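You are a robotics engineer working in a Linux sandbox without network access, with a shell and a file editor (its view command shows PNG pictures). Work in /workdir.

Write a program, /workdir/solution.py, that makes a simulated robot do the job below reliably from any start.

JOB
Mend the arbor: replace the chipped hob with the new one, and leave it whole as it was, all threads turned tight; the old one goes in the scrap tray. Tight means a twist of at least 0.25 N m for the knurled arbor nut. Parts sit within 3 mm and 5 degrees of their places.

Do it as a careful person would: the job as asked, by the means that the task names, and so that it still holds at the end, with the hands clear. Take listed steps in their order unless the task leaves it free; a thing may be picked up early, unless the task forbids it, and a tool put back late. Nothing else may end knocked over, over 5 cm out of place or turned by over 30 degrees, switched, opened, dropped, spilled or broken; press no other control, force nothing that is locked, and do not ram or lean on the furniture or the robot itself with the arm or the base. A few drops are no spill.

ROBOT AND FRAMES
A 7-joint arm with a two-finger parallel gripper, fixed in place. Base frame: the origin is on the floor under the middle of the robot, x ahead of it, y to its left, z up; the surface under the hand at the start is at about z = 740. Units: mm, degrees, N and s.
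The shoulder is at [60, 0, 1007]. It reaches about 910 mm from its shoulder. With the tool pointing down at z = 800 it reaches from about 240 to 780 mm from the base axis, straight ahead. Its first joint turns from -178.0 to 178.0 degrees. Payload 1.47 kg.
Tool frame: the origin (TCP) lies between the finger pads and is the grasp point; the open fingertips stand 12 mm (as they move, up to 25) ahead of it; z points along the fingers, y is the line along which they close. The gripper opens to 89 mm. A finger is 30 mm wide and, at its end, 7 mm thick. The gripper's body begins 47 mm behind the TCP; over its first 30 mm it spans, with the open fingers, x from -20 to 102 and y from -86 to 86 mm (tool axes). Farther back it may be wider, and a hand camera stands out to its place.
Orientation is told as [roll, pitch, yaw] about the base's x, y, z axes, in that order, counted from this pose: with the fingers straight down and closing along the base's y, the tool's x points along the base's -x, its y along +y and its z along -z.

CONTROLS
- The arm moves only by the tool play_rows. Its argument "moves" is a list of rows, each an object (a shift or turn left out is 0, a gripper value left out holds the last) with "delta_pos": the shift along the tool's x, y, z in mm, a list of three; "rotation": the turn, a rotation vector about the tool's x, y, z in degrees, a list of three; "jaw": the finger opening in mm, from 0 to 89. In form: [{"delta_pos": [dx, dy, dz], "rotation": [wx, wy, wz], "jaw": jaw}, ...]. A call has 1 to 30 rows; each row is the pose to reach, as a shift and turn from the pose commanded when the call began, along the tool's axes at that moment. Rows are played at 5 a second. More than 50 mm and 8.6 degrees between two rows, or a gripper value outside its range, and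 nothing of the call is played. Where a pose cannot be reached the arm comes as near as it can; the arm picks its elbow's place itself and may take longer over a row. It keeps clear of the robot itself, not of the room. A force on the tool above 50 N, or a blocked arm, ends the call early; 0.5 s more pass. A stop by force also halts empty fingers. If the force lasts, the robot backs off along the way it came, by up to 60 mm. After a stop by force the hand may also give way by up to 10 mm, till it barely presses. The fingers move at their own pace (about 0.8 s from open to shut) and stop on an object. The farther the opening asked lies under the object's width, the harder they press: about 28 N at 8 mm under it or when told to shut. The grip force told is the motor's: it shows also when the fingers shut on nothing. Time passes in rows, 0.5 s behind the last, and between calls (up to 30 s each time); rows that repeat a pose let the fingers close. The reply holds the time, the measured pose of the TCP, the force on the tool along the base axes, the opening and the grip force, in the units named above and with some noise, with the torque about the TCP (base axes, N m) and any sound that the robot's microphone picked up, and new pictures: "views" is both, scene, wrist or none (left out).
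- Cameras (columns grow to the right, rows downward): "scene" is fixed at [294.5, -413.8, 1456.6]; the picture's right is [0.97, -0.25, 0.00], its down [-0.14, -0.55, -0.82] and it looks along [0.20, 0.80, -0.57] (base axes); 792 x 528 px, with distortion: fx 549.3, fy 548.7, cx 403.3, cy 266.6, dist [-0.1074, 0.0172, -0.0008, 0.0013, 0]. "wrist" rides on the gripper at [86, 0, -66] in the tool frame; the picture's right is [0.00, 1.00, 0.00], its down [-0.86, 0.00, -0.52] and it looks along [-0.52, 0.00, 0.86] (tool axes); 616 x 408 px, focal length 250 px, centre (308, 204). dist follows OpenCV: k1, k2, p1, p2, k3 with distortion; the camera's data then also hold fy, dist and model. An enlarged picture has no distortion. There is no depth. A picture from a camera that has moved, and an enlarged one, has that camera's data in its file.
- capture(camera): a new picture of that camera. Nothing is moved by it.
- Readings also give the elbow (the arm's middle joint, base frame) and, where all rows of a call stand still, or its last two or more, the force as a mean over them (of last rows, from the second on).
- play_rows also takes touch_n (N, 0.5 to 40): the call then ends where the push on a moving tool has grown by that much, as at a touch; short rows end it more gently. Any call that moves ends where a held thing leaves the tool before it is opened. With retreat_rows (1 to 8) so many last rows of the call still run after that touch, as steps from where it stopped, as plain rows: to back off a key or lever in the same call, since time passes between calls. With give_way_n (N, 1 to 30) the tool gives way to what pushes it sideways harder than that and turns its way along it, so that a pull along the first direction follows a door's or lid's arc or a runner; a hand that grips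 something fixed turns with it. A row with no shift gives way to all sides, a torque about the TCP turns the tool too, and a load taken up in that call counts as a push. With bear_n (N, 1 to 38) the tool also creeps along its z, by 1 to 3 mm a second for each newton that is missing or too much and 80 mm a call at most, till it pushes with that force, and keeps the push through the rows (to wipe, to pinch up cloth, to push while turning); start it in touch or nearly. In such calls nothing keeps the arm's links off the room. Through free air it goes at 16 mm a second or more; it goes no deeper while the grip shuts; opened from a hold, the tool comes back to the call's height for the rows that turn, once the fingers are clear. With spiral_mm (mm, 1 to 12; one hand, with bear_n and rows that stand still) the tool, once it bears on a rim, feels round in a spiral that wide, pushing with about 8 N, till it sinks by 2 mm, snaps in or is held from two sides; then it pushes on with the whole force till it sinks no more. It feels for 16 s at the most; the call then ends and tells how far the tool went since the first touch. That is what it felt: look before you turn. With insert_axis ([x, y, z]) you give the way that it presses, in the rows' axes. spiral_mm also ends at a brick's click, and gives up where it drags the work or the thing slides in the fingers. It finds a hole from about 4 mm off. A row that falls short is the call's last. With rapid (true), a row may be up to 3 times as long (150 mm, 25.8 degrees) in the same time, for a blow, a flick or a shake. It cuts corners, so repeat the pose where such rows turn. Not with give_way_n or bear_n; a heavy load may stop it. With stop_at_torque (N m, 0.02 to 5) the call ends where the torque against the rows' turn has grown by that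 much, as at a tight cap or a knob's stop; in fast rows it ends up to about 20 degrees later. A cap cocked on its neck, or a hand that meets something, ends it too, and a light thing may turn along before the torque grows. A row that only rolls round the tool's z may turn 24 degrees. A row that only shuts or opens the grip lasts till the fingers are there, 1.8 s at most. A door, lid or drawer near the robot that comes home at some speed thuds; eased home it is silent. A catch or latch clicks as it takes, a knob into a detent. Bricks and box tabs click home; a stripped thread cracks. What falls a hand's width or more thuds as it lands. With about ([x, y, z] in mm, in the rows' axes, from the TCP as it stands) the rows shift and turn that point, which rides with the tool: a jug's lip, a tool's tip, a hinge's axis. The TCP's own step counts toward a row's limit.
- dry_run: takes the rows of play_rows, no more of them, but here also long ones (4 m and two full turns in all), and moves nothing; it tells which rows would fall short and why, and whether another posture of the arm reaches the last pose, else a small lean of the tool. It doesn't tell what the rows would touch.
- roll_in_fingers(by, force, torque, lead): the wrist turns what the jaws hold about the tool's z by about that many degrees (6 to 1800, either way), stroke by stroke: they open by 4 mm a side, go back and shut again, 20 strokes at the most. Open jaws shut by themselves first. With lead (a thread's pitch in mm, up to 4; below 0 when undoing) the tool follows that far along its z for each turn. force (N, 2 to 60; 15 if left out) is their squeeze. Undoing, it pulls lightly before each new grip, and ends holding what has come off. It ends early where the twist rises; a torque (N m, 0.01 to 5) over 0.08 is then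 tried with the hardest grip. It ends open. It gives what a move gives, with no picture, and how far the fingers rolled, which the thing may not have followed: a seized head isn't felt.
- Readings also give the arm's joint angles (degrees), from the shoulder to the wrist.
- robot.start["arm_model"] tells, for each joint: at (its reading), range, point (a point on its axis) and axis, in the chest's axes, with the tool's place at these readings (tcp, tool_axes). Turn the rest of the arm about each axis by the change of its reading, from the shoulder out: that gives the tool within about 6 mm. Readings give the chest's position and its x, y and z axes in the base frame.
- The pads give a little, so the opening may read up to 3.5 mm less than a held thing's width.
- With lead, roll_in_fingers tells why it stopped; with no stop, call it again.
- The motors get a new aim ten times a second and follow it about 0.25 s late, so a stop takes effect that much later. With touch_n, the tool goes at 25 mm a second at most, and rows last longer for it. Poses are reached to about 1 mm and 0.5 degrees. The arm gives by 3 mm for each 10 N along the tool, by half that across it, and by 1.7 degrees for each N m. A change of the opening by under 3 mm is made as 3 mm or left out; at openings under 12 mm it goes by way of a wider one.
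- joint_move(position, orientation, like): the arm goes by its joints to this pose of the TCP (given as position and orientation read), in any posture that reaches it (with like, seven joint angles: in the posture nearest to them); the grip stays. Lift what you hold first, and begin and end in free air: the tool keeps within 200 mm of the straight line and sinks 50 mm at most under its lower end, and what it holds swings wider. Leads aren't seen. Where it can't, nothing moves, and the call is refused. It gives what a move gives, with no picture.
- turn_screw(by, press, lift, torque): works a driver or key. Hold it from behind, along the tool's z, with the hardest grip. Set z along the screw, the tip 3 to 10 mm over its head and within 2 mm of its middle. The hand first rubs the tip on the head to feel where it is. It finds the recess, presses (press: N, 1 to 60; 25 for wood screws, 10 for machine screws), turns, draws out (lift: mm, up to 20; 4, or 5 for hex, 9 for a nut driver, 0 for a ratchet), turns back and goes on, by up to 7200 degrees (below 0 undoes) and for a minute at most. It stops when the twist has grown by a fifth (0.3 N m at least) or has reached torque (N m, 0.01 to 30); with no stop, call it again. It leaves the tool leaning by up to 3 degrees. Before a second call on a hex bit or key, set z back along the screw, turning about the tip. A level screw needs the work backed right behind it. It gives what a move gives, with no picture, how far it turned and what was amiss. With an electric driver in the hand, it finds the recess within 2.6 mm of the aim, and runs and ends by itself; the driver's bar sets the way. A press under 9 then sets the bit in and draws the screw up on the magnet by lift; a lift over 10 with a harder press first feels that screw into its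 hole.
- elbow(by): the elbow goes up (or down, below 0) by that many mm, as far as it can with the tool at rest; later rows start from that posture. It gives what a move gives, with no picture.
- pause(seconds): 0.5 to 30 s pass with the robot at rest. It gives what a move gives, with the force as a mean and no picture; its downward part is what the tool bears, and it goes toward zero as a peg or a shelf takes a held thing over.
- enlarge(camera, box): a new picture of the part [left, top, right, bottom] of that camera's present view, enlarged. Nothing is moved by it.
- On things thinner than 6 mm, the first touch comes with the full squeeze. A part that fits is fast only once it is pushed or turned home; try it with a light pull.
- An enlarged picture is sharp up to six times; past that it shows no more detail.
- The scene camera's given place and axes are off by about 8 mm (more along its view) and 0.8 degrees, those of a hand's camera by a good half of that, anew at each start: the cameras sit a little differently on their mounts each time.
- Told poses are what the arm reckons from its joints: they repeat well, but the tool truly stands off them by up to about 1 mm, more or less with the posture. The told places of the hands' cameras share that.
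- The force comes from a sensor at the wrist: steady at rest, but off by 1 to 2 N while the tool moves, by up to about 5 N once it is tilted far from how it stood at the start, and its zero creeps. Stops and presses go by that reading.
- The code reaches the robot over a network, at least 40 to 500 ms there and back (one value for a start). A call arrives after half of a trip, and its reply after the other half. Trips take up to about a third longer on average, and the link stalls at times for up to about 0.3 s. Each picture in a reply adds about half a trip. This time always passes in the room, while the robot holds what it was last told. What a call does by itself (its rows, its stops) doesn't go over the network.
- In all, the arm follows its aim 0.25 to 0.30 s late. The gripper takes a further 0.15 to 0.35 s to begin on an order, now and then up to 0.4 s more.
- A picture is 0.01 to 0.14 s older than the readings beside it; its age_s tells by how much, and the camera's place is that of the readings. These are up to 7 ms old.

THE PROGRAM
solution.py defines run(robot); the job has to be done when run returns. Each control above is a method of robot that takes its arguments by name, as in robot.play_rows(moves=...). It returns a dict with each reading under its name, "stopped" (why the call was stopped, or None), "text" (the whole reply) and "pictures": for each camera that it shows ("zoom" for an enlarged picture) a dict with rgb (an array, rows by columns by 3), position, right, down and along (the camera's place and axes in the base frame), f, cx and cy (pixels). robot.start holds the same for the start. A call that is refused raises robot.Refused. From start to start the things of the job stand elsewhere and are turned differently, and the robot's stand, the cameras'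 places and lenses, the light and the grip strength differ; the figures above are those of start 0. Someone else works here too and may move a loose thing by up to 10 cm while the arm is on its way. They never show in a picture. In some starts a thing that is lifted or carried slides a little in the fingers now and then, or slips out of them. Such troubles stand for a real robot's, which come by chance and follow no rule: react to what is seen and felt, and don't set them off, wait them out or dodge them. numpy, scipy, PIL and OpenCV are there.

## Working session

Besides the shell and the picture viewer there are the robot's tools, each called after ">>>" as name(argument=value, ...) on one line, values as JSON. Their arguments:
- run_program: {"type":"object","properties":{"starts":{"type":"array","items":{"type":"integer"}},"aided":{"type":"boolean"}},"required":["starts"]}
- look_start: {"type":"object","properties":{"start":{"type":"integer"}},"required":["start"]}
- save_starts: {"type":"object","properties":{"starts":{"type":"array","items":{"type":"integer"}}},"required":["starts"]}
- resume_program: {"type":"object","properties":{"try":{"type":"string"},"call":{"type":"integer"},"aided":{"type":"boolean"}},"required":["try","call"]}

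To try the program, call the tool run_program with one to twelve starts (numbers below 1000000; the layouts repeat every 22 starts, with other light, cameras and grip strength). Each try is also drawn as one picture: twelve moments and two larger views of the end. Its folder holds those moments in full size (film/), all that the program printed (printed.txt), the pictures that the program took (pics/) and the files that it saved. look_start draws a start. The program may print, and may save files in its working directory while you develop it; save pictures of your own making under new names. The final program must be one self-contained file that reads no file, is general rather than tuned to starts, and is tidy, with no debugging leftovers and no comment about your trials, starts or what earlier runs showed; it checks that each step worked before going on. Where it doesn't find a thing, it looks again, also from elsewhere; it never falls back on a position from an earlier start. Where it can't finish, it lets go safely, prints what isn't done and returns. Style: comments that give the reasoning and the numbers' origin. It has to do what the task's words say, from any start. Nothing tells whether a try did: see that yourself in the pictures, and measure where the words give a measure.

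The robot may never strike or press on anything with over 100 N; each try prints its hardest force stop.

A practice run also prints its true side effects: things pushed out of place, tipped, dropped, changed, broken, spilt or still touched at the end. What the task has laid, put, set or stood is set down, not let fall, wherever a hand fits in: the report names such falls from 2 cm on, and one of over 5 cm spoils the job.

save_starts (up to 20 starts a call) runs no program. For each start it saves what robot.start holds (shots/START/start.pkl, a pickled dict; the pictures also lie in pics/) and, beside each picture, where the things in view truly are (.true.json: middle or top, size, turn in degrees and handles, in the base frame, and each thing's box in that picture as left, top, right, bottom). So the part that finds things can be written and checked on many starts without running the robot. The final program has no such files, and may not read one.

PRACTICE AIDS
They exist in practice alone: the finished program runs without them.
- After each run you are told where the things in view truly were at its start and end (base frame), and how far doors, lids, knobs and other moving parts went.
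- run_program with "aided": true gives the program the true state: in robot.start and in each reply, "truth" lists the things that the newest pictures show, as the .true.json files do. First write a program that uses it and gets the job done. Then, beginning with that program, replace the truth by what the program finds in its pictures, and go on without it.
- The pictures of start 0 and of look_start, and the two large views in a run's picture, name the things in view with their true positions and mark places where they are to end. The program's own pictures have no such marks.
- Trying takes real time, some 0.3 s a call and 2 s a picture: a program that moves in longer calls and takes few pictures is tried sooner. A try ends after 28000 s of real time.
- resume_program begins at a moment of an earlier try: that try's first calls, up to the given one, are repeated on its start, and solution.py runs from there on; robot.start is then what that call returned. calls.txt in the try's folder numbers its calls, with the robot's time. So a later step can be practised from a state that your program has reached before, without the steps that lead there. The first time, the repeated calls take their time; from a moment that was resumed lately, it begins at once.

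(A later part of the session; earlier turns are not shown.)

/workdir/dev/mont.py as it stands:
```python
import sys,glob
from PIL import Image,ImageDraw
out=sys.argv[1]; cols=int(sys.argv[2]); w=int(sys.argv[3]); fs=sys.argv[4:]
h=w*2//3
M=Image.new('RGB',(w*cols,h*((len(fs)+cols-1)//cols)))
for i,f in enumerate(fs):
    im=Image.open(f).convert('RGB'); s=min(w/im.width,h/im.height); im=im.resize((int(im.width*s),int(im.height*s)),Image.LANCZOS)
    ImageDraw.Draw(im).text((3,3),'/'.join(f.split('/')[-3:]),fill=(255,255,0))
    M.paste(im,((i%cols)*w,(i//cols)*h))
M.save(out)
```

```bash
cd /workdir; cat src/e_scout.py
```

```text
# ---------------------------------------------------------------- looking, and finding the way

# With an upright hand, straight down is at the very edge of the picture. This tilt brings
# it near the middle and keeps the fingers and their load out of the line of sight.
LOOK_TILT = 20.0

# Balls (x, y, z, radius in the tool frame) that cover fingers, palm, camera and flange.
HAND = np.array([[0, -45, 0, 18], [0, 45, 0, 18], [0, -60, -28, 24], [0, 60, -28, 24],
                 [0, -60, -62, 28], [0, 0, -70, 30], [0, 60, -62, 28], [86, 0, -66, 26], [50, 0, -95, 25],
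                 [-30, 0, -102, 28], [0, 0, -120, 45], [0, 0, -170, 45], [0, 0, -230, 50]], float)

UPRIGHT = [np.eye(3)]
LEANING = [turn(heading(side) * lean) for lean in (12, 24, 34) for side in np.linspace(0, 360, lean // 2, endpoint=False)]
LYING = [yaw(side) @ turn([0, lean, 0]) for side in span(24, 6) for lean in (50, 70, 90)]      # facing x


def body(hand):
    """Centres and radii of balls that cover the hand and the forearm at its lowest."""
    end = wrist(hand)
    forearm = end + np.outer([0, 0.15, 0.3, 0.45], SHOULDER - end)
    return np.vstack([hand @ HAND[:, :3], forearm]), np.r_[HAND[:, 3], [60] * len(forearm)]


def best_untried(rated, tried):
    """Of (rating, place) pairs, the two best places that weren't tried; they then count as tried."""
    before = len(tried)
    for _, place in sorted(rated, key=lambda entry: -entry[0]):
        if len(tried) < before + 2 and all(norm((place - other) * FLAT) > 22 for other in tried):
            tried.append(place)
    return tried[before:]


class Scout:
    """Finds things with the hand camera, and knows where there is room."""

    def __init__(self, arm):
        self.arm = arm
        self.arbor = None                # pose of the shaft's end, x to the key
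        self.key_known = False
        self.tray = None
        self.left_at = {}                # for each part, where its top was last
        self.fallen = set()              # parts that were not upright when last seen
        self.bare = np.zeros(CELLS.shape[:2], bool)         # cells seen to be plain bench
        self.headroom = None             # distance to anything that may be taller than the tray
        self.off_leaflet = None          # distance to the leaflet
        self.off_hazards = None          # distance to the bench's edge, small things and the tray's middle
        self.range = None                # where on the bench the hand can get at a part
        self.spots = {}                  # for each part, its parking place
        self.surroundings = []           # wide pictures from the last close look

    def on_shaft(self, point):
        return norm((point - self.arbor.p) * FLAT) < 25 and point[2] > OLD_HOB.seat

    def gap(self, hand):
        """Least distance of hand and forearm from the two tall things, arbor and leaflet."""
        if self.off_leaflet is None:
            return np.inf
        centres, radii = body(hand)
        beside = [np.maximum(norm((centres - self.arbor.p) * FLAT) - 30, 0), map_values(self.off_leaflet, centres)]
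        over = np.maximum(centres[:, 2] - [[NUT.seat + NUT.height], [LEAFLET_TOP]], 0)
        return (np.hypot(beside, over) - radii).min()

    def awkwardness(self, hand):
        """A cost that is 0 for an upright hand, camera outward, in easy reach and with room."""
        *_, swing_x, swing_y, spin = to_polar(hand)
        centres, radii = body(hand)
        low = centres[:, 2] - radii < CLUTTER - 5
        crowding = np.maximum(radii - map_values(self.headroom, centres), 0)[low].sum()
        forbidden = overreach(hand) + max(0, abs(spin) - 150)
        if not self.on_shaft(hand.p):
            forbidden += max(0, 20 - self.gap(hand))
        return (spin / 60) ** 2 + (swing_x ** 2 + swing_y ** 2) / 15 ** 2 + crowding / 40 + 2 * forbidden

    def travel(self, goal):
        """Go up, across and down. Only short hops that keep off tall things stay low."""
        arm = self.arm

        def raised(pose, floor):
            return pose.at(max(pose.p[2], floor))

        floor = CLUTTER + 40
        hop = arm.path(raised(arm.aim, floor), raised(goal, floor), 20)
        far = norm((goal.p - arm.aim.p) * FLAT) > 150
        if far or min(map(self.gap, hop)) < 20 or (arm.rolled_over and not arm.part):
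            floor = SAFE
        if arm.aim.p[2] < floor - 5:
            arm.fly(raised(arm.aim, floor))
        if floor == SAFE and arm.rolled_over:
            arm.straighten()
        if goal.p[2] < floor - 5:
            arm.fly(raised(goal, floor))
        arm.fly(goal)

    def look_from(self, eye, spin=0.0, tilt=LOOK_TILT):
        """Take the camera to that point, or as far over it as tall things make necessary."""
        eye = eye + max(0, 350 - distance(eye)) * heading(bearing(eye))     # the arm can't fold tighter
        axes = hand_axes(bearing(eye) + spin, tilt)
        hand = Pose(eye - axes @ self.arm.lens.p, axes)
        while self.gap(hand) < 20:
            hand = hand.shifted(10 * UP)
        self.travel(hand)

    def overviews(self, near):
        """Wide pictures: first from over that place, then from elsewhere."""
        for aside, nearer in ((0, 60), (0, -80), (0, 200), (-25, 0), (25, 0), (-55, 60), (55, 60)):
            direction = np.clip(bearing(near) + aside, -100, 100)
            out = np.clip(distance(near) - nearer, 380, 720)
            self.look_from(at_height(SHOULDER + out * heading(direction), TABLE + 450))
            yield self.arm.capture()

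    # ------------------------------------------------------------ the first look round

    def survey(self):
        """Find the arbor, calibrate the camera on it, and map the bare bench."""
        hints = [place for camera in ("wrist", "scene")
                 for place in arbor_candidates(Picture(self.arm.robot.start["pictures"][camera]))]
        self.arm.straighten()
        pictures = [self.arm.wide]
        for picture in self.overviews(hints[0] if hints else self.arm.pose.p):
            pictures.append(picture)
            if any(self.calibrate(place) for place in arbor_candidates(picture)):
                break
        else:
            raise Failure("the arbor was not found")
        for out, tilt in ((470, LOOK_TILT), (distance(self.arbor.p), 50)):
            self.look_from(at_height(SHOULDER + out * heading(bearing(self.arbor.p)), TABLE + 450), tilt=tilt)
            pictures.append(self.arm.capture())
        # Each picture shows things smeared away from its camera; together they show their feet.
        self.bare = np.any([colour_map(picture, "green", TABLE) for picture in pictures], 0)
        red = np.any([colour_map(picture, "red", TRAY_FLOOR) for picture in pictures], 0)
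        self.headroom = room_map(self.bare | red)
        paper = colour_map(pictures[-1], "white", TABLE) & (distance(CELLS) > distance(self.arbor.p) + 70)
        self.off_leaflet = room_map(tidied(tidied(paper, 0, 12), 160, 90) == 0)     # drawings and all
        bench = hull(self.bare)
        self.off_hazards = room_map(bench & ~islands(~self.bare, 20 ** 2, 70 ** 2) & (room_map(red) < 40))
        self.range = bench & (distance(CELLS) > 270) & (distance(CELLS) < 800) & (self.off_leaflet > 15)
        for part in (NUT, *SPACERS, OLD_HOB):
            self.left_at[part] = at_height(self.arbor.p, part.seat + part.height)
        self.spot_for(NEW_HOB)           # it needs the most room, so it chooses first

    def calibrate(self, place):
        """Find the nut's top from five sides, and from that how the camera sits on the hand.

        The told camera pose is off by several mm, while the bores leave only tenths."""
        top, spread, sightings = at_height(place, NUT.seat + NUT.height), 40, []
        for spin, tilt, aside, height in ((0, 20, 0, 150), (70, 20, 0, 125), (-70, 20, 0, 125), (0, 0, 70, 110), (0, 45, 0, 150)):
            self.look_from(top + aside * heading(bearing(top)) + height * UP, spin, tilt)
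            picture = self.arm.zoom(top, 22 + spread)
            places = top + grid(span(spread, 0.7), span(spread, 0.7), span(9, 3))
            pose, _ = best_match([picture], face_rims(NUT), UPRIGHT, places, 0.5)
            pose, share = refine([picture], lambda eye: visible_rims(NUT, eye, loose=False), pose, [3, 3, 6] + [0.01] * 3)
            if share < 0.4:
                return False
            sightings.append((picture.told, picture.camera.inverse() @ pose.p))
            top, spread = at_height(pose.p, top[2]), 16

        def misfits(x):
            """In units of 0.3 mm. Depth, which shows only in the size, counts a quarter."""
            mount, rows = Pose(x[:3], turn(x[3:6])), []
            for told, seen in sightings:
                error, sight = (told @ mount).inverse() @ at_height(x[6:], top[2]) - seen, unit(seen)
                rows.append((error - 0.75 * (error @ sight) * sight) / 0.3)
            return np.concatenate(rows + [x[:3] / 5, x[3:6] / 0.4])         # the told tolerances

        fit = least_squares(misfits, np.r_[np.zeros(6), top[:2]])
        if np.abs(fit.fun).max() > 4:    # a wrong match, or the arbor was moved meanwhile
            return False
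        self.arm.mount = Pose(fit.x[:3], turn(fit.x[3:6]))
        self.arbor = Pose(at_height(fit.x[6:], SHAFT_TOP), yaw(bearing(top) + 180))
        return True

    # ------------------------------------------------------------ parking places

    def spot_for(self, part):
        """A place on bare bench near the arbor. It is kept for the part from then on."""
        if part not in self.spots:
            room, reach = room_map(self.bare), distance(CELLS)
            outward = unit((CELLS - SHOULDER) * FLAT)
            arbor = (self.arbor.p - SHOULDER) * FLAT
            away = norm((CELLS - self.arbor.p) * FLAT)
            # Behind the arbor, the forearm would have to pass over it.
            passing = np.where(outward @ arbor < reach, np.abs(np.cross(outward, arbor)[..., 2]), away)
            # A load is better not carried where it would upset something or be lost if it fell.
            route = SHOULDER + unit(np.linspace(unit(arbor), outward, 8)) * np.linspace(norm(arbor), reach, 8)[..., None]
            lacks = [185 - away, 150 - passing, 170 - self.off_leaflet, 55 - map_values(self.off_hazards, route[2:]).min(0) / 2]
            if part.teeth:               # the tilted hand lies low over the bench on the near side
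                lacks += [75 - room, 70 - map_values(room, CELLS - 75 * outward), 450 - reach, reach - 600]
            else:
                lacks += [60 - room, 370 - reach, reach - 640]
            cost = np.where(room > 42, away - np.minimum(room, 90) + 10 * np.maximum(lacks, 0).sum(0), np.inf)
            best = np.unravel_index(cost.argmin(), cost.shape)
            if not np.isfinite(cost[best]):
                raise Failure("there is no room on the bench")
            self.spots[part] = CELLS[best] + TABLE * UP
            self.bare &= norm(CELLS - CELLS[best] + (40 * outward[best] if part.teeth else 0)) > (70 if part.teeth else 25)
        return self.spots[part]

    def clear_spot_for(self, part):
        """The part's parking place, once a look has shown that nothing was put there since."""
        for _ in range(4):
            spot = self.spot_for(part)
            if part in self.left_at and norm((self.left_at[part] - spot) * FLAT) < 20:
                return spot              # taken by the part itself
            self.look_from(at_height(spot - 30 * heading(bearing(spot)), TABLE + 220))
            if map_values(room_map(colour_map(self.arm.capture(), "green", TABLE)), spot) > 36:
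                return spot
            del self.spots[part]
        raise Failure("there is no room on the bench")

    def find_tray(self):
        for picture in self.overviews(self.tray.pose.p if self.tray else self.arbor.p):
            for self.tray in tray_candidates(picture):
                return self.tray
        raise Failure("the scrap tray was not found")

    # ------------------------------------------------------------ the arbor and the parts

    def arbor_guesses(self):
        yield self.arbor.p, 12
        for picture in self.overviews(self.arbor.p):
            for place in arbor_candidates(picture):
                yield at_height(place, SHAFT_TOP), 40

    def locate_arbor(self):
        """Measure the shaft's end and the key anew."""
        if self.on_shaft(self.left_at[MEDIUM_RING]):        # it hides the key but shows a keyway
            mark = notch(11.6, 14.3, 3.1, MEDIUM_RING.seat + MEDIUM_RING.height - SHAFT_TOP)
        else:
            mark = KEY
        for guess, spread in self.arbor_guesses():
            for side in (0, 90, -90, 180):                  # the key shows only from its own side
                self.look_from(guess + 30 * self.arbor.axes @ heading(side) + 145 * UP)
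                picture = self.arm.zoom(guess - 20 * UP, 22 + spread)
                places = guess + grid(span(spread, 0.6), span(spread, 0.6), [0])
                pose, _ = best_match([picture], SHAFT_END, [self.arbor.axes], places, 0.4)
                pose, share = refine([picture], lambda eye: SHAFT_END, pose, [2, 2] + [0.01] * 4)
                if share < 0.5:
                    break
                self.key_known &= norm(pose.p - self.arbor.p) < 3
                turned, score = find_notch([picture], mark, pose, 8 if self.key_known else 180)
                self.arbor_is_at(turned if score > 0.35 else pose)
                self.key_known |= score > 0.35
                if self.key_known:
                    return
                guess, spread = pose.p, 12
        raise Failure("the arbor's shaft and key were not found")

    def arbor_is_at(self, pose):
        for part, place in self.left_at.items():
            if self.on_shaft(place):
                self.left_at[part] = at_height(pose.p, place[2])
        self.arbor = Pose(at_height(pose.p, SHAFT_TOP), yaw(azimuth(pose.axes[:, 0])))

    def on_arbor(self, part):
        """Pose of the part if it is the topmost on the shaft. Its height shows from the side."""
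        self.locate_arbor()
        seat = self.arbor.at(part.seat + part.height)
        places = seat.p + np.outer(np.arange(-5, SHAFT_TOP - part.seat + 1, 0.4), UP)
        bore, rim = 0, 0
        for side in (90, -90):           # opposite sides, so that an error in x or y cancels
            towards = heading(bearing(seat.p) + side)
            self.look_from(self.arbor.p + 115 * towards + 125 * UP)
            picture = self.arm.zoom(places.mean(0), 28 + 0.25 * (SHAFT_TOP - part.seat))
            # The shaft hides the far side of the bore, and a bit of the rim.
            bore += picture.match(arc(part.bore, towards, 78), np.eye(3), places, 0.3) / 2
            rim += picture.match(arc(part.face - CHAMFER / 2, towards, 125), np.eye(3), places, 0.3) / 2
        scores = np.maximum(bore, 0) ** 0.25 * np.maximum(rim, 0) ** 0.75
        seen = seat.at(places[scores.argmax(), 2]) if scores.max() > 0.19 else None
        if seen and seen.p[2] < seat.p[2] + 3:
            return seat
        # Hung on the key's end it leans, which only a view from above can make out.
        return self.inspect(part, at_height(seat.p, KEY_TOP + part.height), 8) or seen

    def inspect(self, part, guess, spread):
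        """Pose of a part that stands with its top near the guess; None if it isn't there."""
        pictures, self.surroundings = [], []
        for side in (-40, 40):
            self.look_from(at_height(guess + side * heading(bearing(guess) + 90), max(guess[2] + 145, TABLE + 195)))
            pictures.append(self.arm.zoom(guess, part.width / 2 + spread))
            self.surroundings.append(self.arm.capture())
        fits = [fit_either_end(pictures, part, UPRIGHT, guess, spread)]
        if fits[0][1] < 0.7:
            fits.append(fit_either_end(pictures, part, LEANING, guess, spread))
        pose, share, end = max(fits, key=lambda fit: fit[1])
        # The bore is half of the rims and alike in all parts. A hob in dull light shows little
        # more than that, so there the keyway and the teeth have to decide.
        if share < (0.43 if part.keyed else 0.53):
            return None
        if pose.lean < 4:                # within what two close views can tell
            pose = Pose(pose.p)
        return self.identify(end, pose, pictures)

    def identify(self, part, pose, pictures):
        """The pose with its keyway and its right end up; None if it is another part.

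        The bores are all alike, and the hobs' hubs are as wide as the rings."""
        pose, score = find_notch(pictures, KEYWAY, pose)
        if (score > 0.3) != part.keyed:
            return None
        # Teeth fit better than their mirror image by 0.3 or more, and rims fit both alike.
        handed = fitness(pictures, TEETH, pose, 0.8) - fitness(pictures, TEETH * [1, -1, 1], pose, 0.8)
        if (abs(handed) > 0.14) != bool(part.teeth):
            return None
        if not shows_rim(pictures, part, pose):
            return None
        if part.foot(pose)[2] < TABLE - 3:                  # a shorter ring of the same width
            return None
        if part.teeth and is_gold(self.surroundings, pose) != (part is NEW_HOB):
            return None
        return part.end_for_end(pose) if part is COLLAR or (part is NEW_HOB and handed < 0) else pose

    def inspect_lying(self, part, guess, again=True):
        """Pose of a part that lies on its side near the guess; None if it isn't there.

        The end that faces away from the robot is taken for the top."""
        middle = at_height(guess, TABLE + part.width / 2 + 5)
        sides, pictures, fits = bearing(middle) + span(135, 45), [], []
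        for side in sides:
            eye = at_height(middle + 145 * heading(side), TABLE + 190)
            self.look_from(eye, side - bearing(eye), tilt=-8)
            pictures.append(self.arm.zoom(middle, part.width / 2 + 22))
        for i, side in enumerate((sides[1:] + sides[:-1]) / 2):
            pair, face = pictures[i:i + 2], middle + part.height / 2 * heading(side)
            fits.append((*fit_either_end(pair, part, [yaw(side) @ axes for axes in LYING], face, 18), pair))
        pose, share, end, pair = max(fits, key=lambda fit: fit[1])
        if again and 0.38 < share < 0.54 and norm((part.middle(pose) - middle) * FLAT) > 12:
            return self.inspect_lying(part, part.middle(pose), again=False)     # it was half out of the pictures
        # Keyway and teeth show badly at this slant, so more is asked of the rims.
        if share < 0.54 or not shows_rim(pair, end, pose):
            return None
        if part is not BUSH and is_gold(self.surroundings, pose) != (part is NEW_HOB):
            return None
        return pose if pose.axes[:, 2] @ heading(bearing(middle)) > 0 else part.end_for_end(pose)

    def weighed(self, part, picture, candidates):
        """A picture's candidates in the light of what else is known, as (rating, place of the top)."""
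        shaft = picture.project(np.linspace(at_height(self.arbor.p, TABLE + 70), self.arbor.p, 12))
        colour = fitting_colour(picture, part)
        for place, rating in candidates:
            rating *= map_values(colour, place)
            for other, top in self.left_at.items():
                away = norm((place - top) * FLAT)
                if other == part:
                    # Things are moved by 100 at most, and a fallen part bounces about as far.
                    # What was not bare bench at the first look is likelier to be something else.
                    rating /= (1 + (away / 130) ** 2) * (3 if map_values(self.headroom, place) < 20 else 1)
                elif away < 22:
                    rating /= 5          # probably the other part, unless that was knocked aside
            off_shaft = norm(shaft - picture.project(place)).min() * picture.pixel_size(place)
            if off_shaft > 30 and map_values(self.range, place):
                yield rating, at_height(place, TABLE + part.height + 6)

    def lumps_near(self, part, rough):
        """Seen at a slant, a thing of unknown height may be 35 from where it seems: look closer."""
        self.look_from(at_height(rough, TABLE + 320))
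        picture = self.arm.capture()
        return [entry for entry in self.weighed(part, picture, lump_candidates(picture, part)) if norm(entry[1] - rough) < 55]

    def searches(self, part):
        """Look for a part in one place after the other, and yield what each look finds."""
        near = self.left_at.get(part, self.arbor.p)
        if part in self.left_at:
            yield self.on_arbor(part) if part.keyed and self.on_shaft(near) else self.inspect(part, near, 12)
        if part in self.fallen:
            yield self.inspect_lying(part, near)
            for guess in best_untried(self.lumps_near(part, near), [])[:1]:
                yield self.inspect(part, guess, 18)
                yield self.inspect_lying(part, guess)
        rings, lumps, rings_tried, lumps_tried, inspected = [], [], [], [], []
        for count, picture in enumerate(self.overviews(near)):
            rings += self.weighed(part, picture, ring_candidates(picture, part, near))
            lumps += self.weighed(part, picture, lump_candidates(picture, part))
            for guess in best_untried(rings, rings_tried):
                yield self.inspect(part, guess, 18)
            for rough in best_untried(lumps, lumps_tried) if count else []:
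                for guess in best_untried(self.lumps_near(part, rough), inspected):
                    yield self.inspect(part, guess, 18)
                    yield self.inspect_lying(part, guess)
            # It may have dropped back onto the shaft, or have been moved along with the arbor.
            if part is NUT:
                for place in arbor_candidates(picture):
                    yield self.inspect(part, at_height(place, NUT.seat + NUT.height + 3), 40)
            elif count == 1 and not self.on_shaft(self.left_at[NUT]):
                yield self.on_arbor(part)

    def find(self, part):
        """Pose of the part, on the shaft or on the bench."""
        pose = next(filter(None, self.searches(part)), None)
        if pose is None:
            raise Failure(f"the {part.name} was not found")
        if part is NUT and pose.p[2] > SHAFT_TOP:
            self.arbor_is_at(Pose(pose.p, self.arbor.axes))
        self.left_at[part] = part.middle(pose) + part.height / 2 * UP
        self.fallen = self.fallen | {part} if pose.lean > 45 else self.fallen - {part}
        return pose

    def ground_round(self, part, pose):
        """Where there is room for fingers beside a part that was just found."""
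        return np.any([ground_map(picture, part, pose) for picture in self.surroundings], 0)
```

```bash
cd /workdir; n=$(grep -n "== refit new hob" runs/028_start113/log.txt | head -1 | cut -d: -f1); tail -n +$n runs/028_start113/log.txt | grep -v "refine" | cut -c1-170 | head -150
```

```text
== refit new hob call 203
  .204 fly<travel<look_from  p[ 378.3  208.  1098.4] F[0.  0.2 0. ] T[-0.04, 0.02, -0.01] 72.8 j[15, -36, 12, 133, 10, 62, -9] t331 
  .205 capture pic39
  .206 elbowfly<travel<look_from  p[ 378.7  207.7 1098.5] F[0.  0.2 0.1] T[-0.04, 0.02, -0.01] 72.8 j[15, -36, 12, 132, 10, 62, -9] t333 
  .207 fly<travel<look_from  p[450.   66.7 991.7] F[ 0.   0.1 -0.2] T[-0.02, 0.01, 0.0] 72.8 j[2, -29, 6, 147, 5, 42, -4] t335 
  .208 fly<travel<look_from  p[450.2  67.2 843.5] F[0.3 0.1 0.3] T[-0.02, 0.08, -0.01] 72.8 j[3, -10, 7, 159, 6, 10, -4] t337 
  .209 enlarge pic40
  .210 capture pic41
  .211 fly<travel<look_from  p[432.5 134.3 843.7] F[0.  0.2 0.1] T[-0.03, 0.01, -0.01] 72.8 j[9, -10, 11, 159, 8, 10, -5] t339 
  .212 enlarge pic42
  .213 capture pic43
    fit_from_two_sides [486.1 133.2 775.8] lean1.6 yaw-0.0 0.35
    fit_from_two_sides [489.1 129.3 787.7] lean13.5 yaw0.1 0.32
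* inspect new hob [498.1 115.4 786. ] truth None
  .214 fly<travel<look_from  p[432.5 133.8 992.4] F[ 0.2  0.3 -0.2] T[-0.03, 0.03, -0.01] 72.8 j[8, -30, 10, 147, 8, 42, -6] t343 
  .215 elbowfly<travel<look_from  p[432.5 133.9 992.1] F[0.2 0.3 0. ] T[-0.05, 0.04, -0.02] 72.8 j[8, -30, 10, 147, 8, 42, -6] t344 
  .216 fly<travel<look_from  p[451.5 420.1 990.8] F[ 0.   0.1 -0.2] T[-0.02, 0.02, -0.01] 72.8 j[20, 6, 27, 112, -4, 41, 3] t347 
  .217 fly<travel<look_from  p[451.4 418.8 843.7] F[0.  0.1 0.2] T[-0.03, 0.02, 0.0] 72.8 j[25, 20, 21, 122, -18, 20, 13] t348 
  .218 enlarge pic44
  .219 capture pic45
  .220 elbowfly<travel<look_from  p[451.5 418.8 844.1] F[0.  0.  0.1] T[-0.02, 0.01, 0.0] 72.8 j[25, 19, 21, 122, -18, 20, 13] t350 
  .221 fly<travel<look_from  p[395.4 464.7 844. ] F[ 0.   0.  -0.1] T[0.0, 0.02, 0.0] 72.8 j[30, 20, 23, 122, -19, 20, 14] t351 
  .222 enlarge pic46
  .223 capture pic47
    fit_from_two_sides [469.3 486.9 789.4] lean1.2 yaw0.0 0.39
    fit_from_two_sides [459.6 499.6 763.4] lean33.7 yaw-2.9 0.40
* inspect new hob [460.6 487.4 786. ] truth None
  .224 elbowfly<travel<look_from  p[395.5 464.7 844. ] F[ 0.1  0.  -0.1] T[0.01, 0.02, 0.0] 72.8 j[30, 20, 23, 122, -19, 20, 14] t354 
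  .225 fly<travel<look_from  p[395.  464.8 992.3] F[ 0.   0.3 -0.3] T[-0.03, 0.01, -0.01] 72.8 j[24, 6, 30, 113, -4, 41, 3] t356 
  .226 fly<travel<look_from  p[ 496.4  284.2 1099.2] F[-0.1  0.1  0. ] T[-0.02, 0.0, -0.01] 72.8 j[12, -8, 19, 110, 3, 57, -2] t358 
  .227 capture pic48
  .228 fly<travel<look_from  p[665.8 267.3 992.2] F[0.2 0.3 0. ] T[-0.04, 0.03, -0.01] 72.8 j[11, 23, 14, 90, -7, 47, 4] t361 
  .229 fly<travel<look_from  p[665.2 267.9 843.9] F[-0.2 -0.2  0.1] T[0.02, 0.0, 0.0] 72.8 j[13, 33, 11, 99, -12, 27, 8] t363 
  .230 enlarge pic49
  .231 capture pic50
  .232 elbowfly<travel<look_from  p[665.2 267.8 843.8] F[-0.1 -0.1  0.1] T[0.01, 0.01, 0.01] 72.8 j[13, 33, 11, 99, -12, 27, 8] t364 
  .233 fly<travel<look_from  p[631.7 333.5 843.6] F[ 0.2  0.4 -0.3] T[-0.04, 0.03, -0.01] 72.8 j[18, 33, 13, 99, -13, 28, 9] t366 
  .234 enlarge pic51
  .235 capture pic52
    fit_from_two_sides [699.8 327.5 779.9] lean0.6 yaw0.0 0.76
    find_notch [699.8 327.5 779.9] lean0.0 yaw-170.8 0.72
    fitness 0.57
    fitness 0.06
    is_gold 1.00
* inspect new hob [700.6 326.9 786. ] truth None
* grip new hob [array([ 26.9, 716.5, 773.3,  39. , -28. ,  54.3]), array([ 32.7, 498.7, 977.3,  46. , -13.7,  73.4])] 23.3
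* grip new hob [array([ 33.1, 496. , 977.3,   0.9, -48. ,   1. ])] 10.2
* grip new hob [array([ 27.1, 718.3, 774.9,   6.5,  -4.7,  54.1]), array([ 51.8, 563.9, 775. ,   7.6,  -2.5,  72.1])] 3.5
  .236 set_jaws<reach<pick  p[631.9 332.9 843.7] F[ 0.2  0.1 -0.1] T[-0.03, 0.06, 0.0] 75.6 j[18, 33, 13, 99, -13, 27, 9] t368 
  .237 elbowfly<travel<reach  p[631.9 332.9 843.7] F[ 0.3  0.1 -0.2] T[-0.02, 0.05, 0.0] 75.6 j[18, 33, 13, 99, -13, 27, 9] t369 
  .238 fly<travel<reach  p[699.6 326.9 845.3] F[ 0.1  0.3 -0.1] T[-0.05, 0.02, 0.0] 75.6 j[13, 58, 25, 52, -16, 66, -49] t372 
  .239 elbowfly<travel<reach  p[699.7 326.8 845.4] F[0.  0.2 0. ] T[-0.05, 0.01, 0.0] 75.6 j[13, 58, 24, 52, -15, 66, -49] t373 
  .240 fly<travel<reach  p[700.3 326.7 829.8] F[-0.1  0.1 -0.4] T[-0.01, 0.0, 0.0] 75.6 j[13, 60, 24, 52, -15, 65, -50] t374 
  .241 move<settle<reach  p[700.5 326.7 830.5] F[ 0.   0.1 -0.3] T[-0.01, -0.01, 0.01] 75.6 j[13, 59, 24, 52, -15, 65, -50] t375 
  .242 move<settle<reach  p[699.7 327.2 830.3] F[-0.1 -0.1 -0.3] T[0.02, -0.01, 0.0] 75.6 j[13, 59, 24, 53, -15, 65, -49] t376 
  .243 feel<reach<pick touch=3 p[699.1 326.7 775.7] F[-0.1 -0.1  0.3] T[-0.01, 0.0, 0.0] 75.6 j[13, 63, 23, 55, -16, 59, -49] t379 
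  .244 move<settle<reach  p[700.5 327.3 775.3] F[-0.2  0.   0.2] T[-0.01, -0.02, -0.01] 75.6 j[13, 63, 23, 54, -16, 59, -50] t380 
  .245 move<settle<reach  p[699.7 326.4 775.3] F[-0.1  0.   0. ] T[-0.01, -0.01, 0.0] 75.6 j[13, 63, 23, 55, -16, 59, -50] t382 
  .246 set_jaws<close_on<grasp  p[699.6 326.4 775.3] F[-0.1 -0.1  0. ] T[0.05, 0.03, 0.01] 53.2 j[13, 63, 23, 55, -16, 59, -49] t383 
  .247 elbowfly<lift<pick  p[699.6 326.5 775.2] F[-0.7  0.1 -0.1] T[0.06, 0.0, 0.01] 53.2 j[17, 62, 14, 55, -7, 58, -53] t384 
  .248 fly<lift<pick  p[698.9 326.5 850.2] F[ 0.   0.2 -4.2] T[-0.03, -0.01, 0.0] 53.2 j[17, 57, 15, 52, -7, 66, -52] t386 
  .249 enlarge pic53
    find_notch [699.  327.2 854.7] lean0.1 yaw-170.4 0.73
* load new hob shift [-0.3 -0.   0. ] turn [ 0.   0.  -0.2] truth None
  .250 fly<travel<look_from  p[677.2 315.9 991.9] F[ 0.2  0.1 -4.4] T[0.0, 0.03, 0.0] 53.2 j[18, 48, 16, 43, -6, 83, -52] t388 
  .251 fly<travel<look_from  p[354.2 373.  992.4] F[ 0.1  0.  -4.2] T[0.0, 0.02, 0.01] 53.2 j[26, -14, 24, 133, 9, 40, -7] t391 
  .252 elbowfly<travel<look_from  p[353.4 374.1 992.3] F[ 0.2  0.2 -3.9] T[-0.05, 0.05, 0.01] 53.2 j[26, -14, 24, 133, 9, 40, -6] t392 
  .253 fly<travel<look_from  p[353.3 374.1 869.1] F[-0.1  0.1 -4.2] T[-0.03, -0.01, -0.01] 53.2 j[24, 0, 27, 143, 2, 17, -1] t394 
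  .254 capture pic54
* spot new hob [408. 444. 740.]
  .255 fly<travel<set_down  p[408.4 443.5 845. ] F[ 0.1  0.1 -4.4] T[-0.01, 0.01, 0.0] 53.2 j[20, 27, 32, 106, -9, 46, -67] t397 
  .256 elbowfly<travel<set_down  p[408.6 443.4 845.9] F[ 0.1 -0.1 -4. ] T[0.0, 0.03, 0.0] 53.2 j[35, 24, 15, 106, 1, 46, -75] t398 
  .257 fly<travel<set_down  p[408.1 443.5 820.5] F[ 0.   0.1 -4. ] T[-0.02, 0.01, 0.0] 53.2 j[35, 27, 15, 107, 1, 43, -75] t399 
  .258 feel<set_down<stage touch=2 p[408.  443.3 775. ] F[-0.4 -0.6 -2. ] T[-0.01, 0.01, 0.01] 53.2 j[36, 32, 14, 108, 0, 37, -74] t402 @ 12: touch
  .259 feel<set_down<stage touch=2 p[407.9 443.3 775. ] F[-0.1 -0.4 -2.5] T[0.01, 0.01, 0.0] 53.2 j[35, 32, 14, 108, 0, 37, -74] t403 @ 2: touch
  .260 set_jaws<release<let_go  p[408.  443.3 775. ] F[-0.  -0.1 -0.8] T[-0.03, 0.01, 0.0] 72.8 j[35, 32, 14, 108, 0, 37, -74] t405 
  .261 let_go<set_down<stage  p[408.  443.5 820.4] F[ 0.1  0.  -0.2] T[-0.01, 0.02, -0.01] 72.8 j[35, 27, 16, 107, 0, 43, -74] t406 
== refit new hob call 261
  .262 elbowfly<travel<look_from  p[408.2 443.5 820.4] F[ 0.2 -0.1 -0.4] T[0.0, 0.03, 0.0] 72.8 j[35, 27, 16, 107, 0, 43, -74] t407 
  .263 fly<travel<look_from  p[408.3 443.2 845.3] F[ 0.2  0.2 -0.3] T[-0.03, 0.03, 0.0] 72.8 j[34, 24, 16, 107, 1, 46, -74] t408 
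  .264 elbowfly<travel<look_from  p[408.2 443.2 845. ] F[ 0.2  0.2 -0.4] T[-0.02, 0.04, 0.0] 72.8 j[34, 25, 16, 107, 0, 46, -74] t409 
  .265 fly<travel<look_from  p[399.7 376.1 943.7] F[ 0.   0.4 -0.2] T[-0.07, 0.01, -0.02] 72.8 j[38, -3, 9, 131, 1, 31, 0] t412 
  .266 enlarge pic55
  .267 capture pic56
  .268 fly<travel<look_from  p[343.5 420.  844. ] F[ 0.3 -0.1 -0.1] T[0.01, 0.04, 0.01] 72.8 j[42, 8, 13, 137, -6, 14, 4] t415 
  .269 enlarge pic57
  .270 capture pic58
    fit_from_two_sides [409.1 443.4 777.2] lean0.2 yaw-0.0 0.68
    fit_from_two_sides [408.4 443.8 777.4] lean11.0 yaw0.5 0.68
    find_notch [408.4 443.8 777.4] lean11.0 yaw-126.4 0.57
    fitness 0.27
    fitness -0.03
* inspect new hob [407.5 443.9 779.5] truth None
  .271 fly<travel<look_from  p[ 334.5  351.  1098.8] F[ 0.  -0.1 -0.2] T[0.0, 0.01, 0.0] 72.8 j[41, -22, 8, 123, 4, 58, -3] t419 
  .272 capture pic59
  .273 fly<travel<look_from  p[402.6 376.  943.2] F[ 0.   0.1 -0.2] T[-0.02, 0.0, 0.0] 72.8 j[37, -3, 9, 131, 1, 31, 0] t422 
  .274 enlarge pic60
  .275 capture pic61
  .276 fly<travel<look_from  p[345.7 420.6 844. ] F[ 0.1  0.1 -0.1] T[-0.02, 0.01, 0.0] 72.8 j[42, 8, 12, 137, -6, 14, 5] t424 
  .277 enlarge pic62
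  .278 capture pic63
    fit_from_two_sides [409.1 443.4 776.8] lean0.6 yaw0.0 0.65
    fit_from_two_sides [408.4 443.9 777.1] lean13.4 yaw0.7 0.60
    find_notch [409.1 443.4 776.8] lean0.0 yaw-128.2 0.57
    fitness 0.37
    fitness -0.01
* inspect new hob [410.5 443.9 786. ] truth None
  .279 fly<travel<look_from  p[452.3 427.7 843.7] F[ 0.   0.1 -0.2] T[-0.02, 0.01, 0.0] 72.8 j[38, 19, 8, 121, -7, 19, 5] t428 
  .280 enlarge pic64
  .281 capture pic65
  .282 fly<travel<look_from  p[394.5 473.5 843.8] F[ 0.1  0.1 -0.6] T[-0.02, 0.01, 0.0] 72.8 j[43, 19, 10, 121, -9, 19, 6] t430 
  .283 enlarge pic66
  .284 capture pic67
    fit_from_two_sides [474.6 498.2 794.1] lean0.3 yaw0.0 0.39
    fit_from_two_sides [458.7 498.4 764.8] lean34.9 yaw-2.1 0.39
* inspect new hob [460.  496.4 786. ] truth None
  .285 fly<travel<look_from  p[ 420.6  460.3 1099.6] F[ 0.1  0.1 -0.5] T[-0.02, 0.0, 0.02] 72.8 j[38, 5, 13, 95, -1, 59, 0] t435 
  .286 capture pic68
  .287 fly<travel<look_from  p[449.4  68.1 991.1] F[ 0.2  0.3 -0.1] T[-0.06, 0.03, 0.0] 72.8 j[17, -29, -7, 147, -5, 42, 4] t439 
  .288 fly<travel<look_from  p[449.2  68.3 843.4] F[0.1 0.2 0. ] T[-0.04, 0.02, 0.0] 72.8 j[17, -10, -9, 159, -5, 10, 4] t441 
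  .289 enlarge pic69
  .290 capture pic70
  .291 fly<travel<look_from  p[431.6 135.8 843.2] F[ 0.2 -0.3 -0.2] T[0.02, 0.02, 0.02] 72.8 j[24, -10, -4, 159, -3, 10, 2] t443 
  .292 enlarge pic71
  .293 capture pic72
    fit_from_two_sides [485.7 134.4 773. ] lean1.3 yaw0.0 0.44
    fit_from_two_sides [489.5 128.  794.5] lean23.8 yaw2.2 0.31
    find_notch [485.7 134.4 773. ] lean0.0 yaw-134.7 0.13
* inspect new hob [497.5 116.9 786. ] truth None
  .294 fly<travel<look_from  p[431.6 135.7 991.9] F[ 0.2 -0.1 -0.2] T[0.0, 0.03, 0.03] 72.8 j[25, -30, -5, 147, -4, 42, 3] t447 
  .295 fly<travel<look_from  p[427.2 389.5 991.9] F[ 0.1  0.1 -0.2] T[-0.03, 0.02, 0.02] 72.8 j[39, -1, 7, 121, 0, 40, 0] t449 
  .296 fly<travel<look_from  p[427.7 389.7 943.1] F[ 0.1  0.1 -0.1] T[-0.04, 0.02, 0.02] 72.8 j[39, 1, 7, 126, 0, 32, 0] t451 
  .297 enlarge pic73
  .298 capture pic74
  .299 fly<travel<look_from  p[372.3 434.9 843.9] F[ 0.2 -0.1 -0.2] T[0.01, 0.04, 0.02] 72.8 j[44, 12, 9, 131, -6, 15, 4] t453 
  .300 enlarge pic75
  .301 capture pic76
    fit_from_two_sides [429.3 439.  784.2] lean1.1 yaw0.0 0.35
    fit_from_two_sides [431.4 438.9 773.5] lean33.8 yaw5.6 0.30
* inspect new hob [437.5 457.4 786. ] truth None
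  .302 fly<travel<look_from  p[367.8 393.5 969.3] F[ 0.2  0.4 -0.3] T[-0.06, 0.02, 0.0] 72.8 j[40, -7, 11, 131, 2, 35, -1] t457 
  .303 capture pic77
  .304 fly<travel<look_from  p[404.2 375.9 953.4] F[ 0.2  0.  -0.5] T[0.0, 0.01, 0.02] 72.8 j[38, -3, 9, 130, 0, 33, 0] t458 
  .305 enlarge pic78
  .306 capture pic79
  .307 fly<travel<look_from  p[347.4 420.9 843.5] F[ 0.4  0.  -0.3] T[-0.01, 0.05, 0.03] 72.8 j[42, 9, 12, 136, -6, 14, 5] t460 
  .308 enlarge pic80
  .309 capture pic81
    fit_from_two_sides [408.9 443.3 776.7] lean1.0 yaw0.0 0.61
    fit_from_two_sides [408.3 443.7 776.9] lean12.9 yaw0.7 0.63
```

```bash
cd /workdir; cat dev/rp.py; cat dev/g6.py; cat dev/marg.py
```

```text
"""helpers: pictures of a run by their number in log.txt"""
import glob, json, re, sys, numpy as np
from PIL import Image
def files(run):
    return [f for f in sorted(glob.glob(f'/workdir/runs/{run}/pics/*.png') or glob.glob(f'/workdir/keep/{run}/pics/*.png'), key=lambda f: (int(f.split('/')[-1].split('_')[0]), f)) if not f.split('/')[-1].startswith('000')]
def path(run, n): return files(run)[n-1]
def data(run, n):
    f = path(run, n); d = json.load(open(f[:-4] + '.json'))
    d['rgb'] = np.array(Image.open(f).convert('RGB')); return d
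def mount(S, run):
    l = [l for l in open(f'/workdir/runs/{run}/log.txt') if l.startswith('* calibrate True')][0]
    v = re.findall(r'\[([^\]]*)\]', l)
    a = [np.array([float(x) for x in s.replace(',', ' ').split()]) for s in v[:2]]
    return S.Pose(a[0], S.turn(a[1]))
def pic(S, run, n): return S.Picture(data(run, n), mount(S, run))
def load():
    import types
    S = types.ModuleType('S'); sys.modules['S'] = S
    src = ''.join(open(f).read() for f in sorted(glob.glob('/workdir/src/[a-z]_*.py')))
    exec(compile(src, 'S', 'exec'), S.__dict__); return S
if __name__ == '__main__':
    print(' '.join(path(a.split(':')[0], int(a.split(':')[1])) for a in sys.argv[1:]))
import sys,glob,re,os,pickle; sys.path.insert(0,'/workdir/dev')
os.environ['OMP_NUM_THREADS']='1'; os.environ['OPENBLAS_NUM_THREADS']='1'
import rp, numpy as np, cv2
cv2.setNumThreads(1)
S=rp.load(); np.set_printoptions(precision=1,suppress=True)
P={p.name:p for p in (S.NUT,*S.SPACERS,S.OLD_HOB,S.NEW_HOB)}
jobs=[]
for f in sorted(glob.glob('/workdir/runs/0[12][789]*/log.txt')):
    run=f.split('/')[3]
    if run<'017' or not rp.files(run): continue
    L=open(f).read().split('\n')
    for i,l in enumerate(L):
        m=re.match(r'\* inspect (.*?) \[([^\]]*)\] (.*)',l)
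        if not m: continue
        j=i-1
        while L[j].startswith('    '): j-=1
        K=int(L[j].split('pic')[-1]); old=max(float(x.split()[-1]) for x in L[j+1:i] if 'fit_from' in x)
        jobs.append((run,K,m[1],np.array(m[2].split(),float),m[3],old))
def do(job):
    run,K,name,g,rest,old=job
    ps=[rp.pic(S,run,k) for k in range(K-3,K+1)]
    class A:
        def zoom(s,*a): return ps.pop(0)
        capture=zoom
    sc=S.Scout(A()); sc.look_from=lambda *a,**k:None
    sh=[]; f=S.fit_from_two_sides
    def w(*a): r=f(*a); sh.append(r[1]); return r
    S.fit_from_two_sides=w
    r=sc.inspect(P[name],g,18 if g[2]<900 else 12); S.fit_from_two_sides=f
    return job,max(sh),None if r is None else r.p
if __name__=='__main__':
    from multiprocessing import Pool
    rng=np.random.default_rng(0)
    jobs=[j for j in jobs if j[2]=='new hob' or (j[5]<.72 if j[4].startswith('p[') else j[5]>.33)]
    print(len(jobs),flush=True)
    with Pool(2) as p: R=p.map(do,jobs,4)
    pickle.dump(R,open('/tmp/g6.pkl','wb'))
    pos=[(j[5],s) for j,s,r in R if j[4].startswith('p[')]; neg=[(j[5],s) for j,s,r in R if not j[4].startswith('p[')]
    print('pos',len(pos),np.percentile(pos,[0,5,25,50],axis=0).T*100); print('neg',len(neg),np.percentile(neg,[50,75,90],axis=0).T*100)
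    for j,s,r in R:
        was=j[4].startswith('p[')
        if was!=(r is not None) or (was and S.norm(np.array(j[4][2:j[4].index(']')].split(),float)-r)>1): print(j[:4],j[4][:90],j[5],'->',round(s,2),r)
import sys,re,numpy as np
for d in sys.argv[1:]:
    L=open(d+'/log.txt').read().split('\n')
    miss=[]; tw=[]; F=[]; rest=0; wr=0; cal=0
    for i,l in enumerate(L):
        m=re.match(r'\* (inspect|lying) (.*?) \[([^\]]*)\] truth \(\[([^\]]*)\], [-\d.]+, (\d+)\)',l)
        if m:
            g=np.array(m[3].split(),float); t=np.array(m[4].split(','),float); tilt=int(m[5])
            if np.hypot(*(g-t)[:2])<14 and (45<tilt<135)==(m[1]=='lying') and abs(g[2]-t[2])<40:
                j=i-1
                while L[j].startswith('    '): j-=1
                miss.append((m[1],m[2],L[j].split()[-1],[x.split()[-1] for x in L[j+1:i] if not x.startswith('    refine')]))
        m=re.search(r'F\[([^\]]*)\] T\[([^\]]*)\]',l)
        if m:
            f=np.linalg.norm(np.array(m[1].split(),float)); F.append((f,l.split()[1])); T=float(m[2].split(',')[2])
            if 'settle' in l: rest=T
            if 'roll<screw_on' in l: tw.append(T-rest)
        wr+=l.startswith('* wriggle done'); cal+=l.startswith('* calibrate')
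    print(d[5:],'cal',cal,'wriggles',wr,'twist %.2f last %.2f'%(max(tw or [0]),(tw or [0])[-1]),'Fmax %.0f %s'%max(F),miss)
```

```bash
cd /workdir; python3 dev/mont.py /tmp/m.png 2 700 $(python3 dev/rp.py 028_start113:55 028_start113:56 028_start113:57 028_start113:58); cat src/a_head.py
```

```text
"""Replace the chipped hob of the milling arbor.

From the top, the arbor carries a knurled nut, a medium ring, a bush, a long ring, the hob
and a short ring that can stay. All but the nut have a keyway for the shaft's long key.
The parts are taken off and parked on bare bench, the hobs are changed, and the stack is
rebuilt and screwed tight. Everything is located with the hand camera just before it is
touched, and every part is measured again in the fingers, where it may have slid.

Units are mm, degrees and N, in the base frame unless a comment says otherwise.
"""
from dataclasses import dataclass, field, replace

import cv2
import numpy as np
from scipy.optimize import least_squares
from scipy.spatial.transform import Rotation

# ---------------------------------------------------------------- the work

TABLE = 740.0                # bench top, from the robot's description
CLUTTER = TABLE + 65         # over all loose things on the bench; the tallest is 60 high

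# Sizes of the arbor and its parts, as measured with the hand camera and by touch.
BASE_TOP = TABLE + 15        # the blue foot plate, 170 x 130
SHAFT_TOP = TABLE + 196      # end of the thread, 20 across with a 1 mm chamfer
KEY_TOP = TABLE + 174        # rounded end of the key, 5.8 wide, out to radius 13.8
CHAMFER = 0.6                # on the rims and bores of all parts
PITCH = 1.5                  # right-hand thread; the nut engages by about 7 mm
TRAY_FLOOR, TRAY_RIM = TABLE + 4, TABLE + 30    # the red tray, 150 x 130
LEAFLET_TOP = TABLE + 300    # the instructions on their stand, behind the arbor


@dataclass(frozen=True)
class Part:
    """A ring-shaped part. Its frame lies in the middle of its top face, x to the keyway."""
    name: str
    width: float = field(compare=False)     # between the jaws, as it is usually held
    face: float              # radius of the turned rim (for a hob: of its hub)
    bore: float              # radius of the bore
    height: float
    seat: float              # height of its underside on the arbor
    hold: float              # height of the pads' middle over its underside
    mantle: float = 0        # how far down from the top it is a plain cylinder
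    teeth: int = 0
    keyed: bool = True

    def middle(self, pose):
        return pose @ (-self.height / 2 * UP)

    def end_for_end(self, pose):
        """The part where it is, but with its frame in the other face."""
        return pose @ Pose(-self.height * UP, turn([180, 0, 0]))

    def depth(self, axis):
        """How far under its middle it reaches when its axis points that way."""
        return self.height / 2 * abs(axis[2]) + self.face * norm(axis * FLAT)

    def foot(self, pose):
        return self.middle(pose) - self.depth(pose.axes[:, 2]) * UP

    @property
    def grip_directions(self):
        """A hob has flats for the pads only across opposite teeth, which begin at its keyway."""
        return range(0, 360, 360 // self.teeth if self.teeth else 8)


# The fingertips reach 19 mm past the pads' middle, so a hold of 21 keeps them off whatever
# the part stands on. The long ring is held higher: it sits so deep on the shaft that the
# palm would else meet the shaft's end.
NUT = Part("nut", 38, 19, 10.3, 20, TABLE + 186, 21, mantle=17, keyed=False)
MEDIUM_RING = Part("medium ring", 36, 18, 11.1, 16, TABLE + 170, 21.5, mantle=16)
BUSH = Part("bush", 48, 24, 11.1, 30, TABLE + 140, 24, mantle=30)
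LONG_RING = Part("long ring", 36, 18, 11.1, 22, TABLE + 118, 30.5, mantle=22)
OLD_HOB = Part("chipped hob", 53, 18, 11.1, 40, TABLE + 78, 30, teeth=10)
NEW_HOB = Part("new hob", 53, 18, 11.1, 40, TABLE + 78, 30, teeth=10)
COLLAR = replace(NUT, face=17, mantle=3.6)      # the nut as it looks from below
SPACERS = (MEDIUM_RING, BUSH, LONG_RING)        # from the top down

# The hob sits too deep for a grip from above. With the hand tilted by this much, the
# shaft passes between the palm and the camera.
HOB_TILT = 48.0


class Failure(Exception):
    """A step did not work and no remedy is left."""


class Mishap(Failure):
    """A step went wrong in a way that a new look and another try may mend."""


# ---------------------------------------------------------------- geometry

UP = np.array([0.0, 0.0, 1.0])
FLAT = np.array([1.0, 1.0, 0.0])
TOOL_DOWN = np.diag([-1.0, 1.0, -1.0])          # the tool's axes at orientation 0, 0, 0


def norm(v):
    return np.linalg.norm(v, axis=-1)


def unit(v):
    return v / np.maximum(norm(v), 1e-9)[..., None]


def wrap(angle):
    return (angle + 180) % 360 - 180


def turn(vector):
    """Matrix of a rotation vector."""
    return Rotation.from_rotvec(vector, degrees=True).as_matrix()


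def turn_vector(matrix):
    return Rotation.from_matrix(matrix).as_rotvec(degrees=True)


def yaw(angle):
    return turn(UP * angle)


def heading(angle):
    return yaw(angle)[:, 0]


def azimuth(v):
    return np.degrees(np.arctan2(v[1], v[0]))


def at_height(point, z):
    return np.array([point[0], point[1], z], float)


def hand_axes(direction, tilt=0.0):
    """Tool axes with the camera on the side of `direction` and the fingers tilted that way."""
    return yaw(direction) @ turn([0, -tilt, 0]) @ yaw(180) @ TOOL_DOWN


def grid(*axes):
    """All combinations of the given values, one to a row."""
    return np.stack(np.meshgrid(*axes, indexing="ij"), -1).reshape(-1, len(axes))


def span(half, step):
    count = int(np.ceil(half / step))
    return np.arange(-count, count + 1) * step


class Pose:
    """A place and a set of axes."""

    def __init__(self, p, axes=np.eye(3)):
        self.p, self.axes = np.array(p, float), axes

    def __matmul__(self, other):
        if isinstance(other, Pose):
            return Pose(self @ other.p, self.axes @ other.axes)
        return self.p + np.asarray(other, float) @ self.axes.T

    def inverse(self):
        return Pose(-self.p @ self.axes, self.axes.T)

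    def shifted(self, by):
        return Pose(self.p + by, self.axes)

    def at(self, z):
        return Pose(at_height(self.p, z), self.axes)

    def turned(self, vector, about):
        rotation = turn(vector)
        return Pose(about + rotation @ (self.p - about), rotation @ self.axes)

    @property
    def lean(self):
        return np.degrees(np.arccos(np.clip(self.axes[2, 2], -1, 1)))
```

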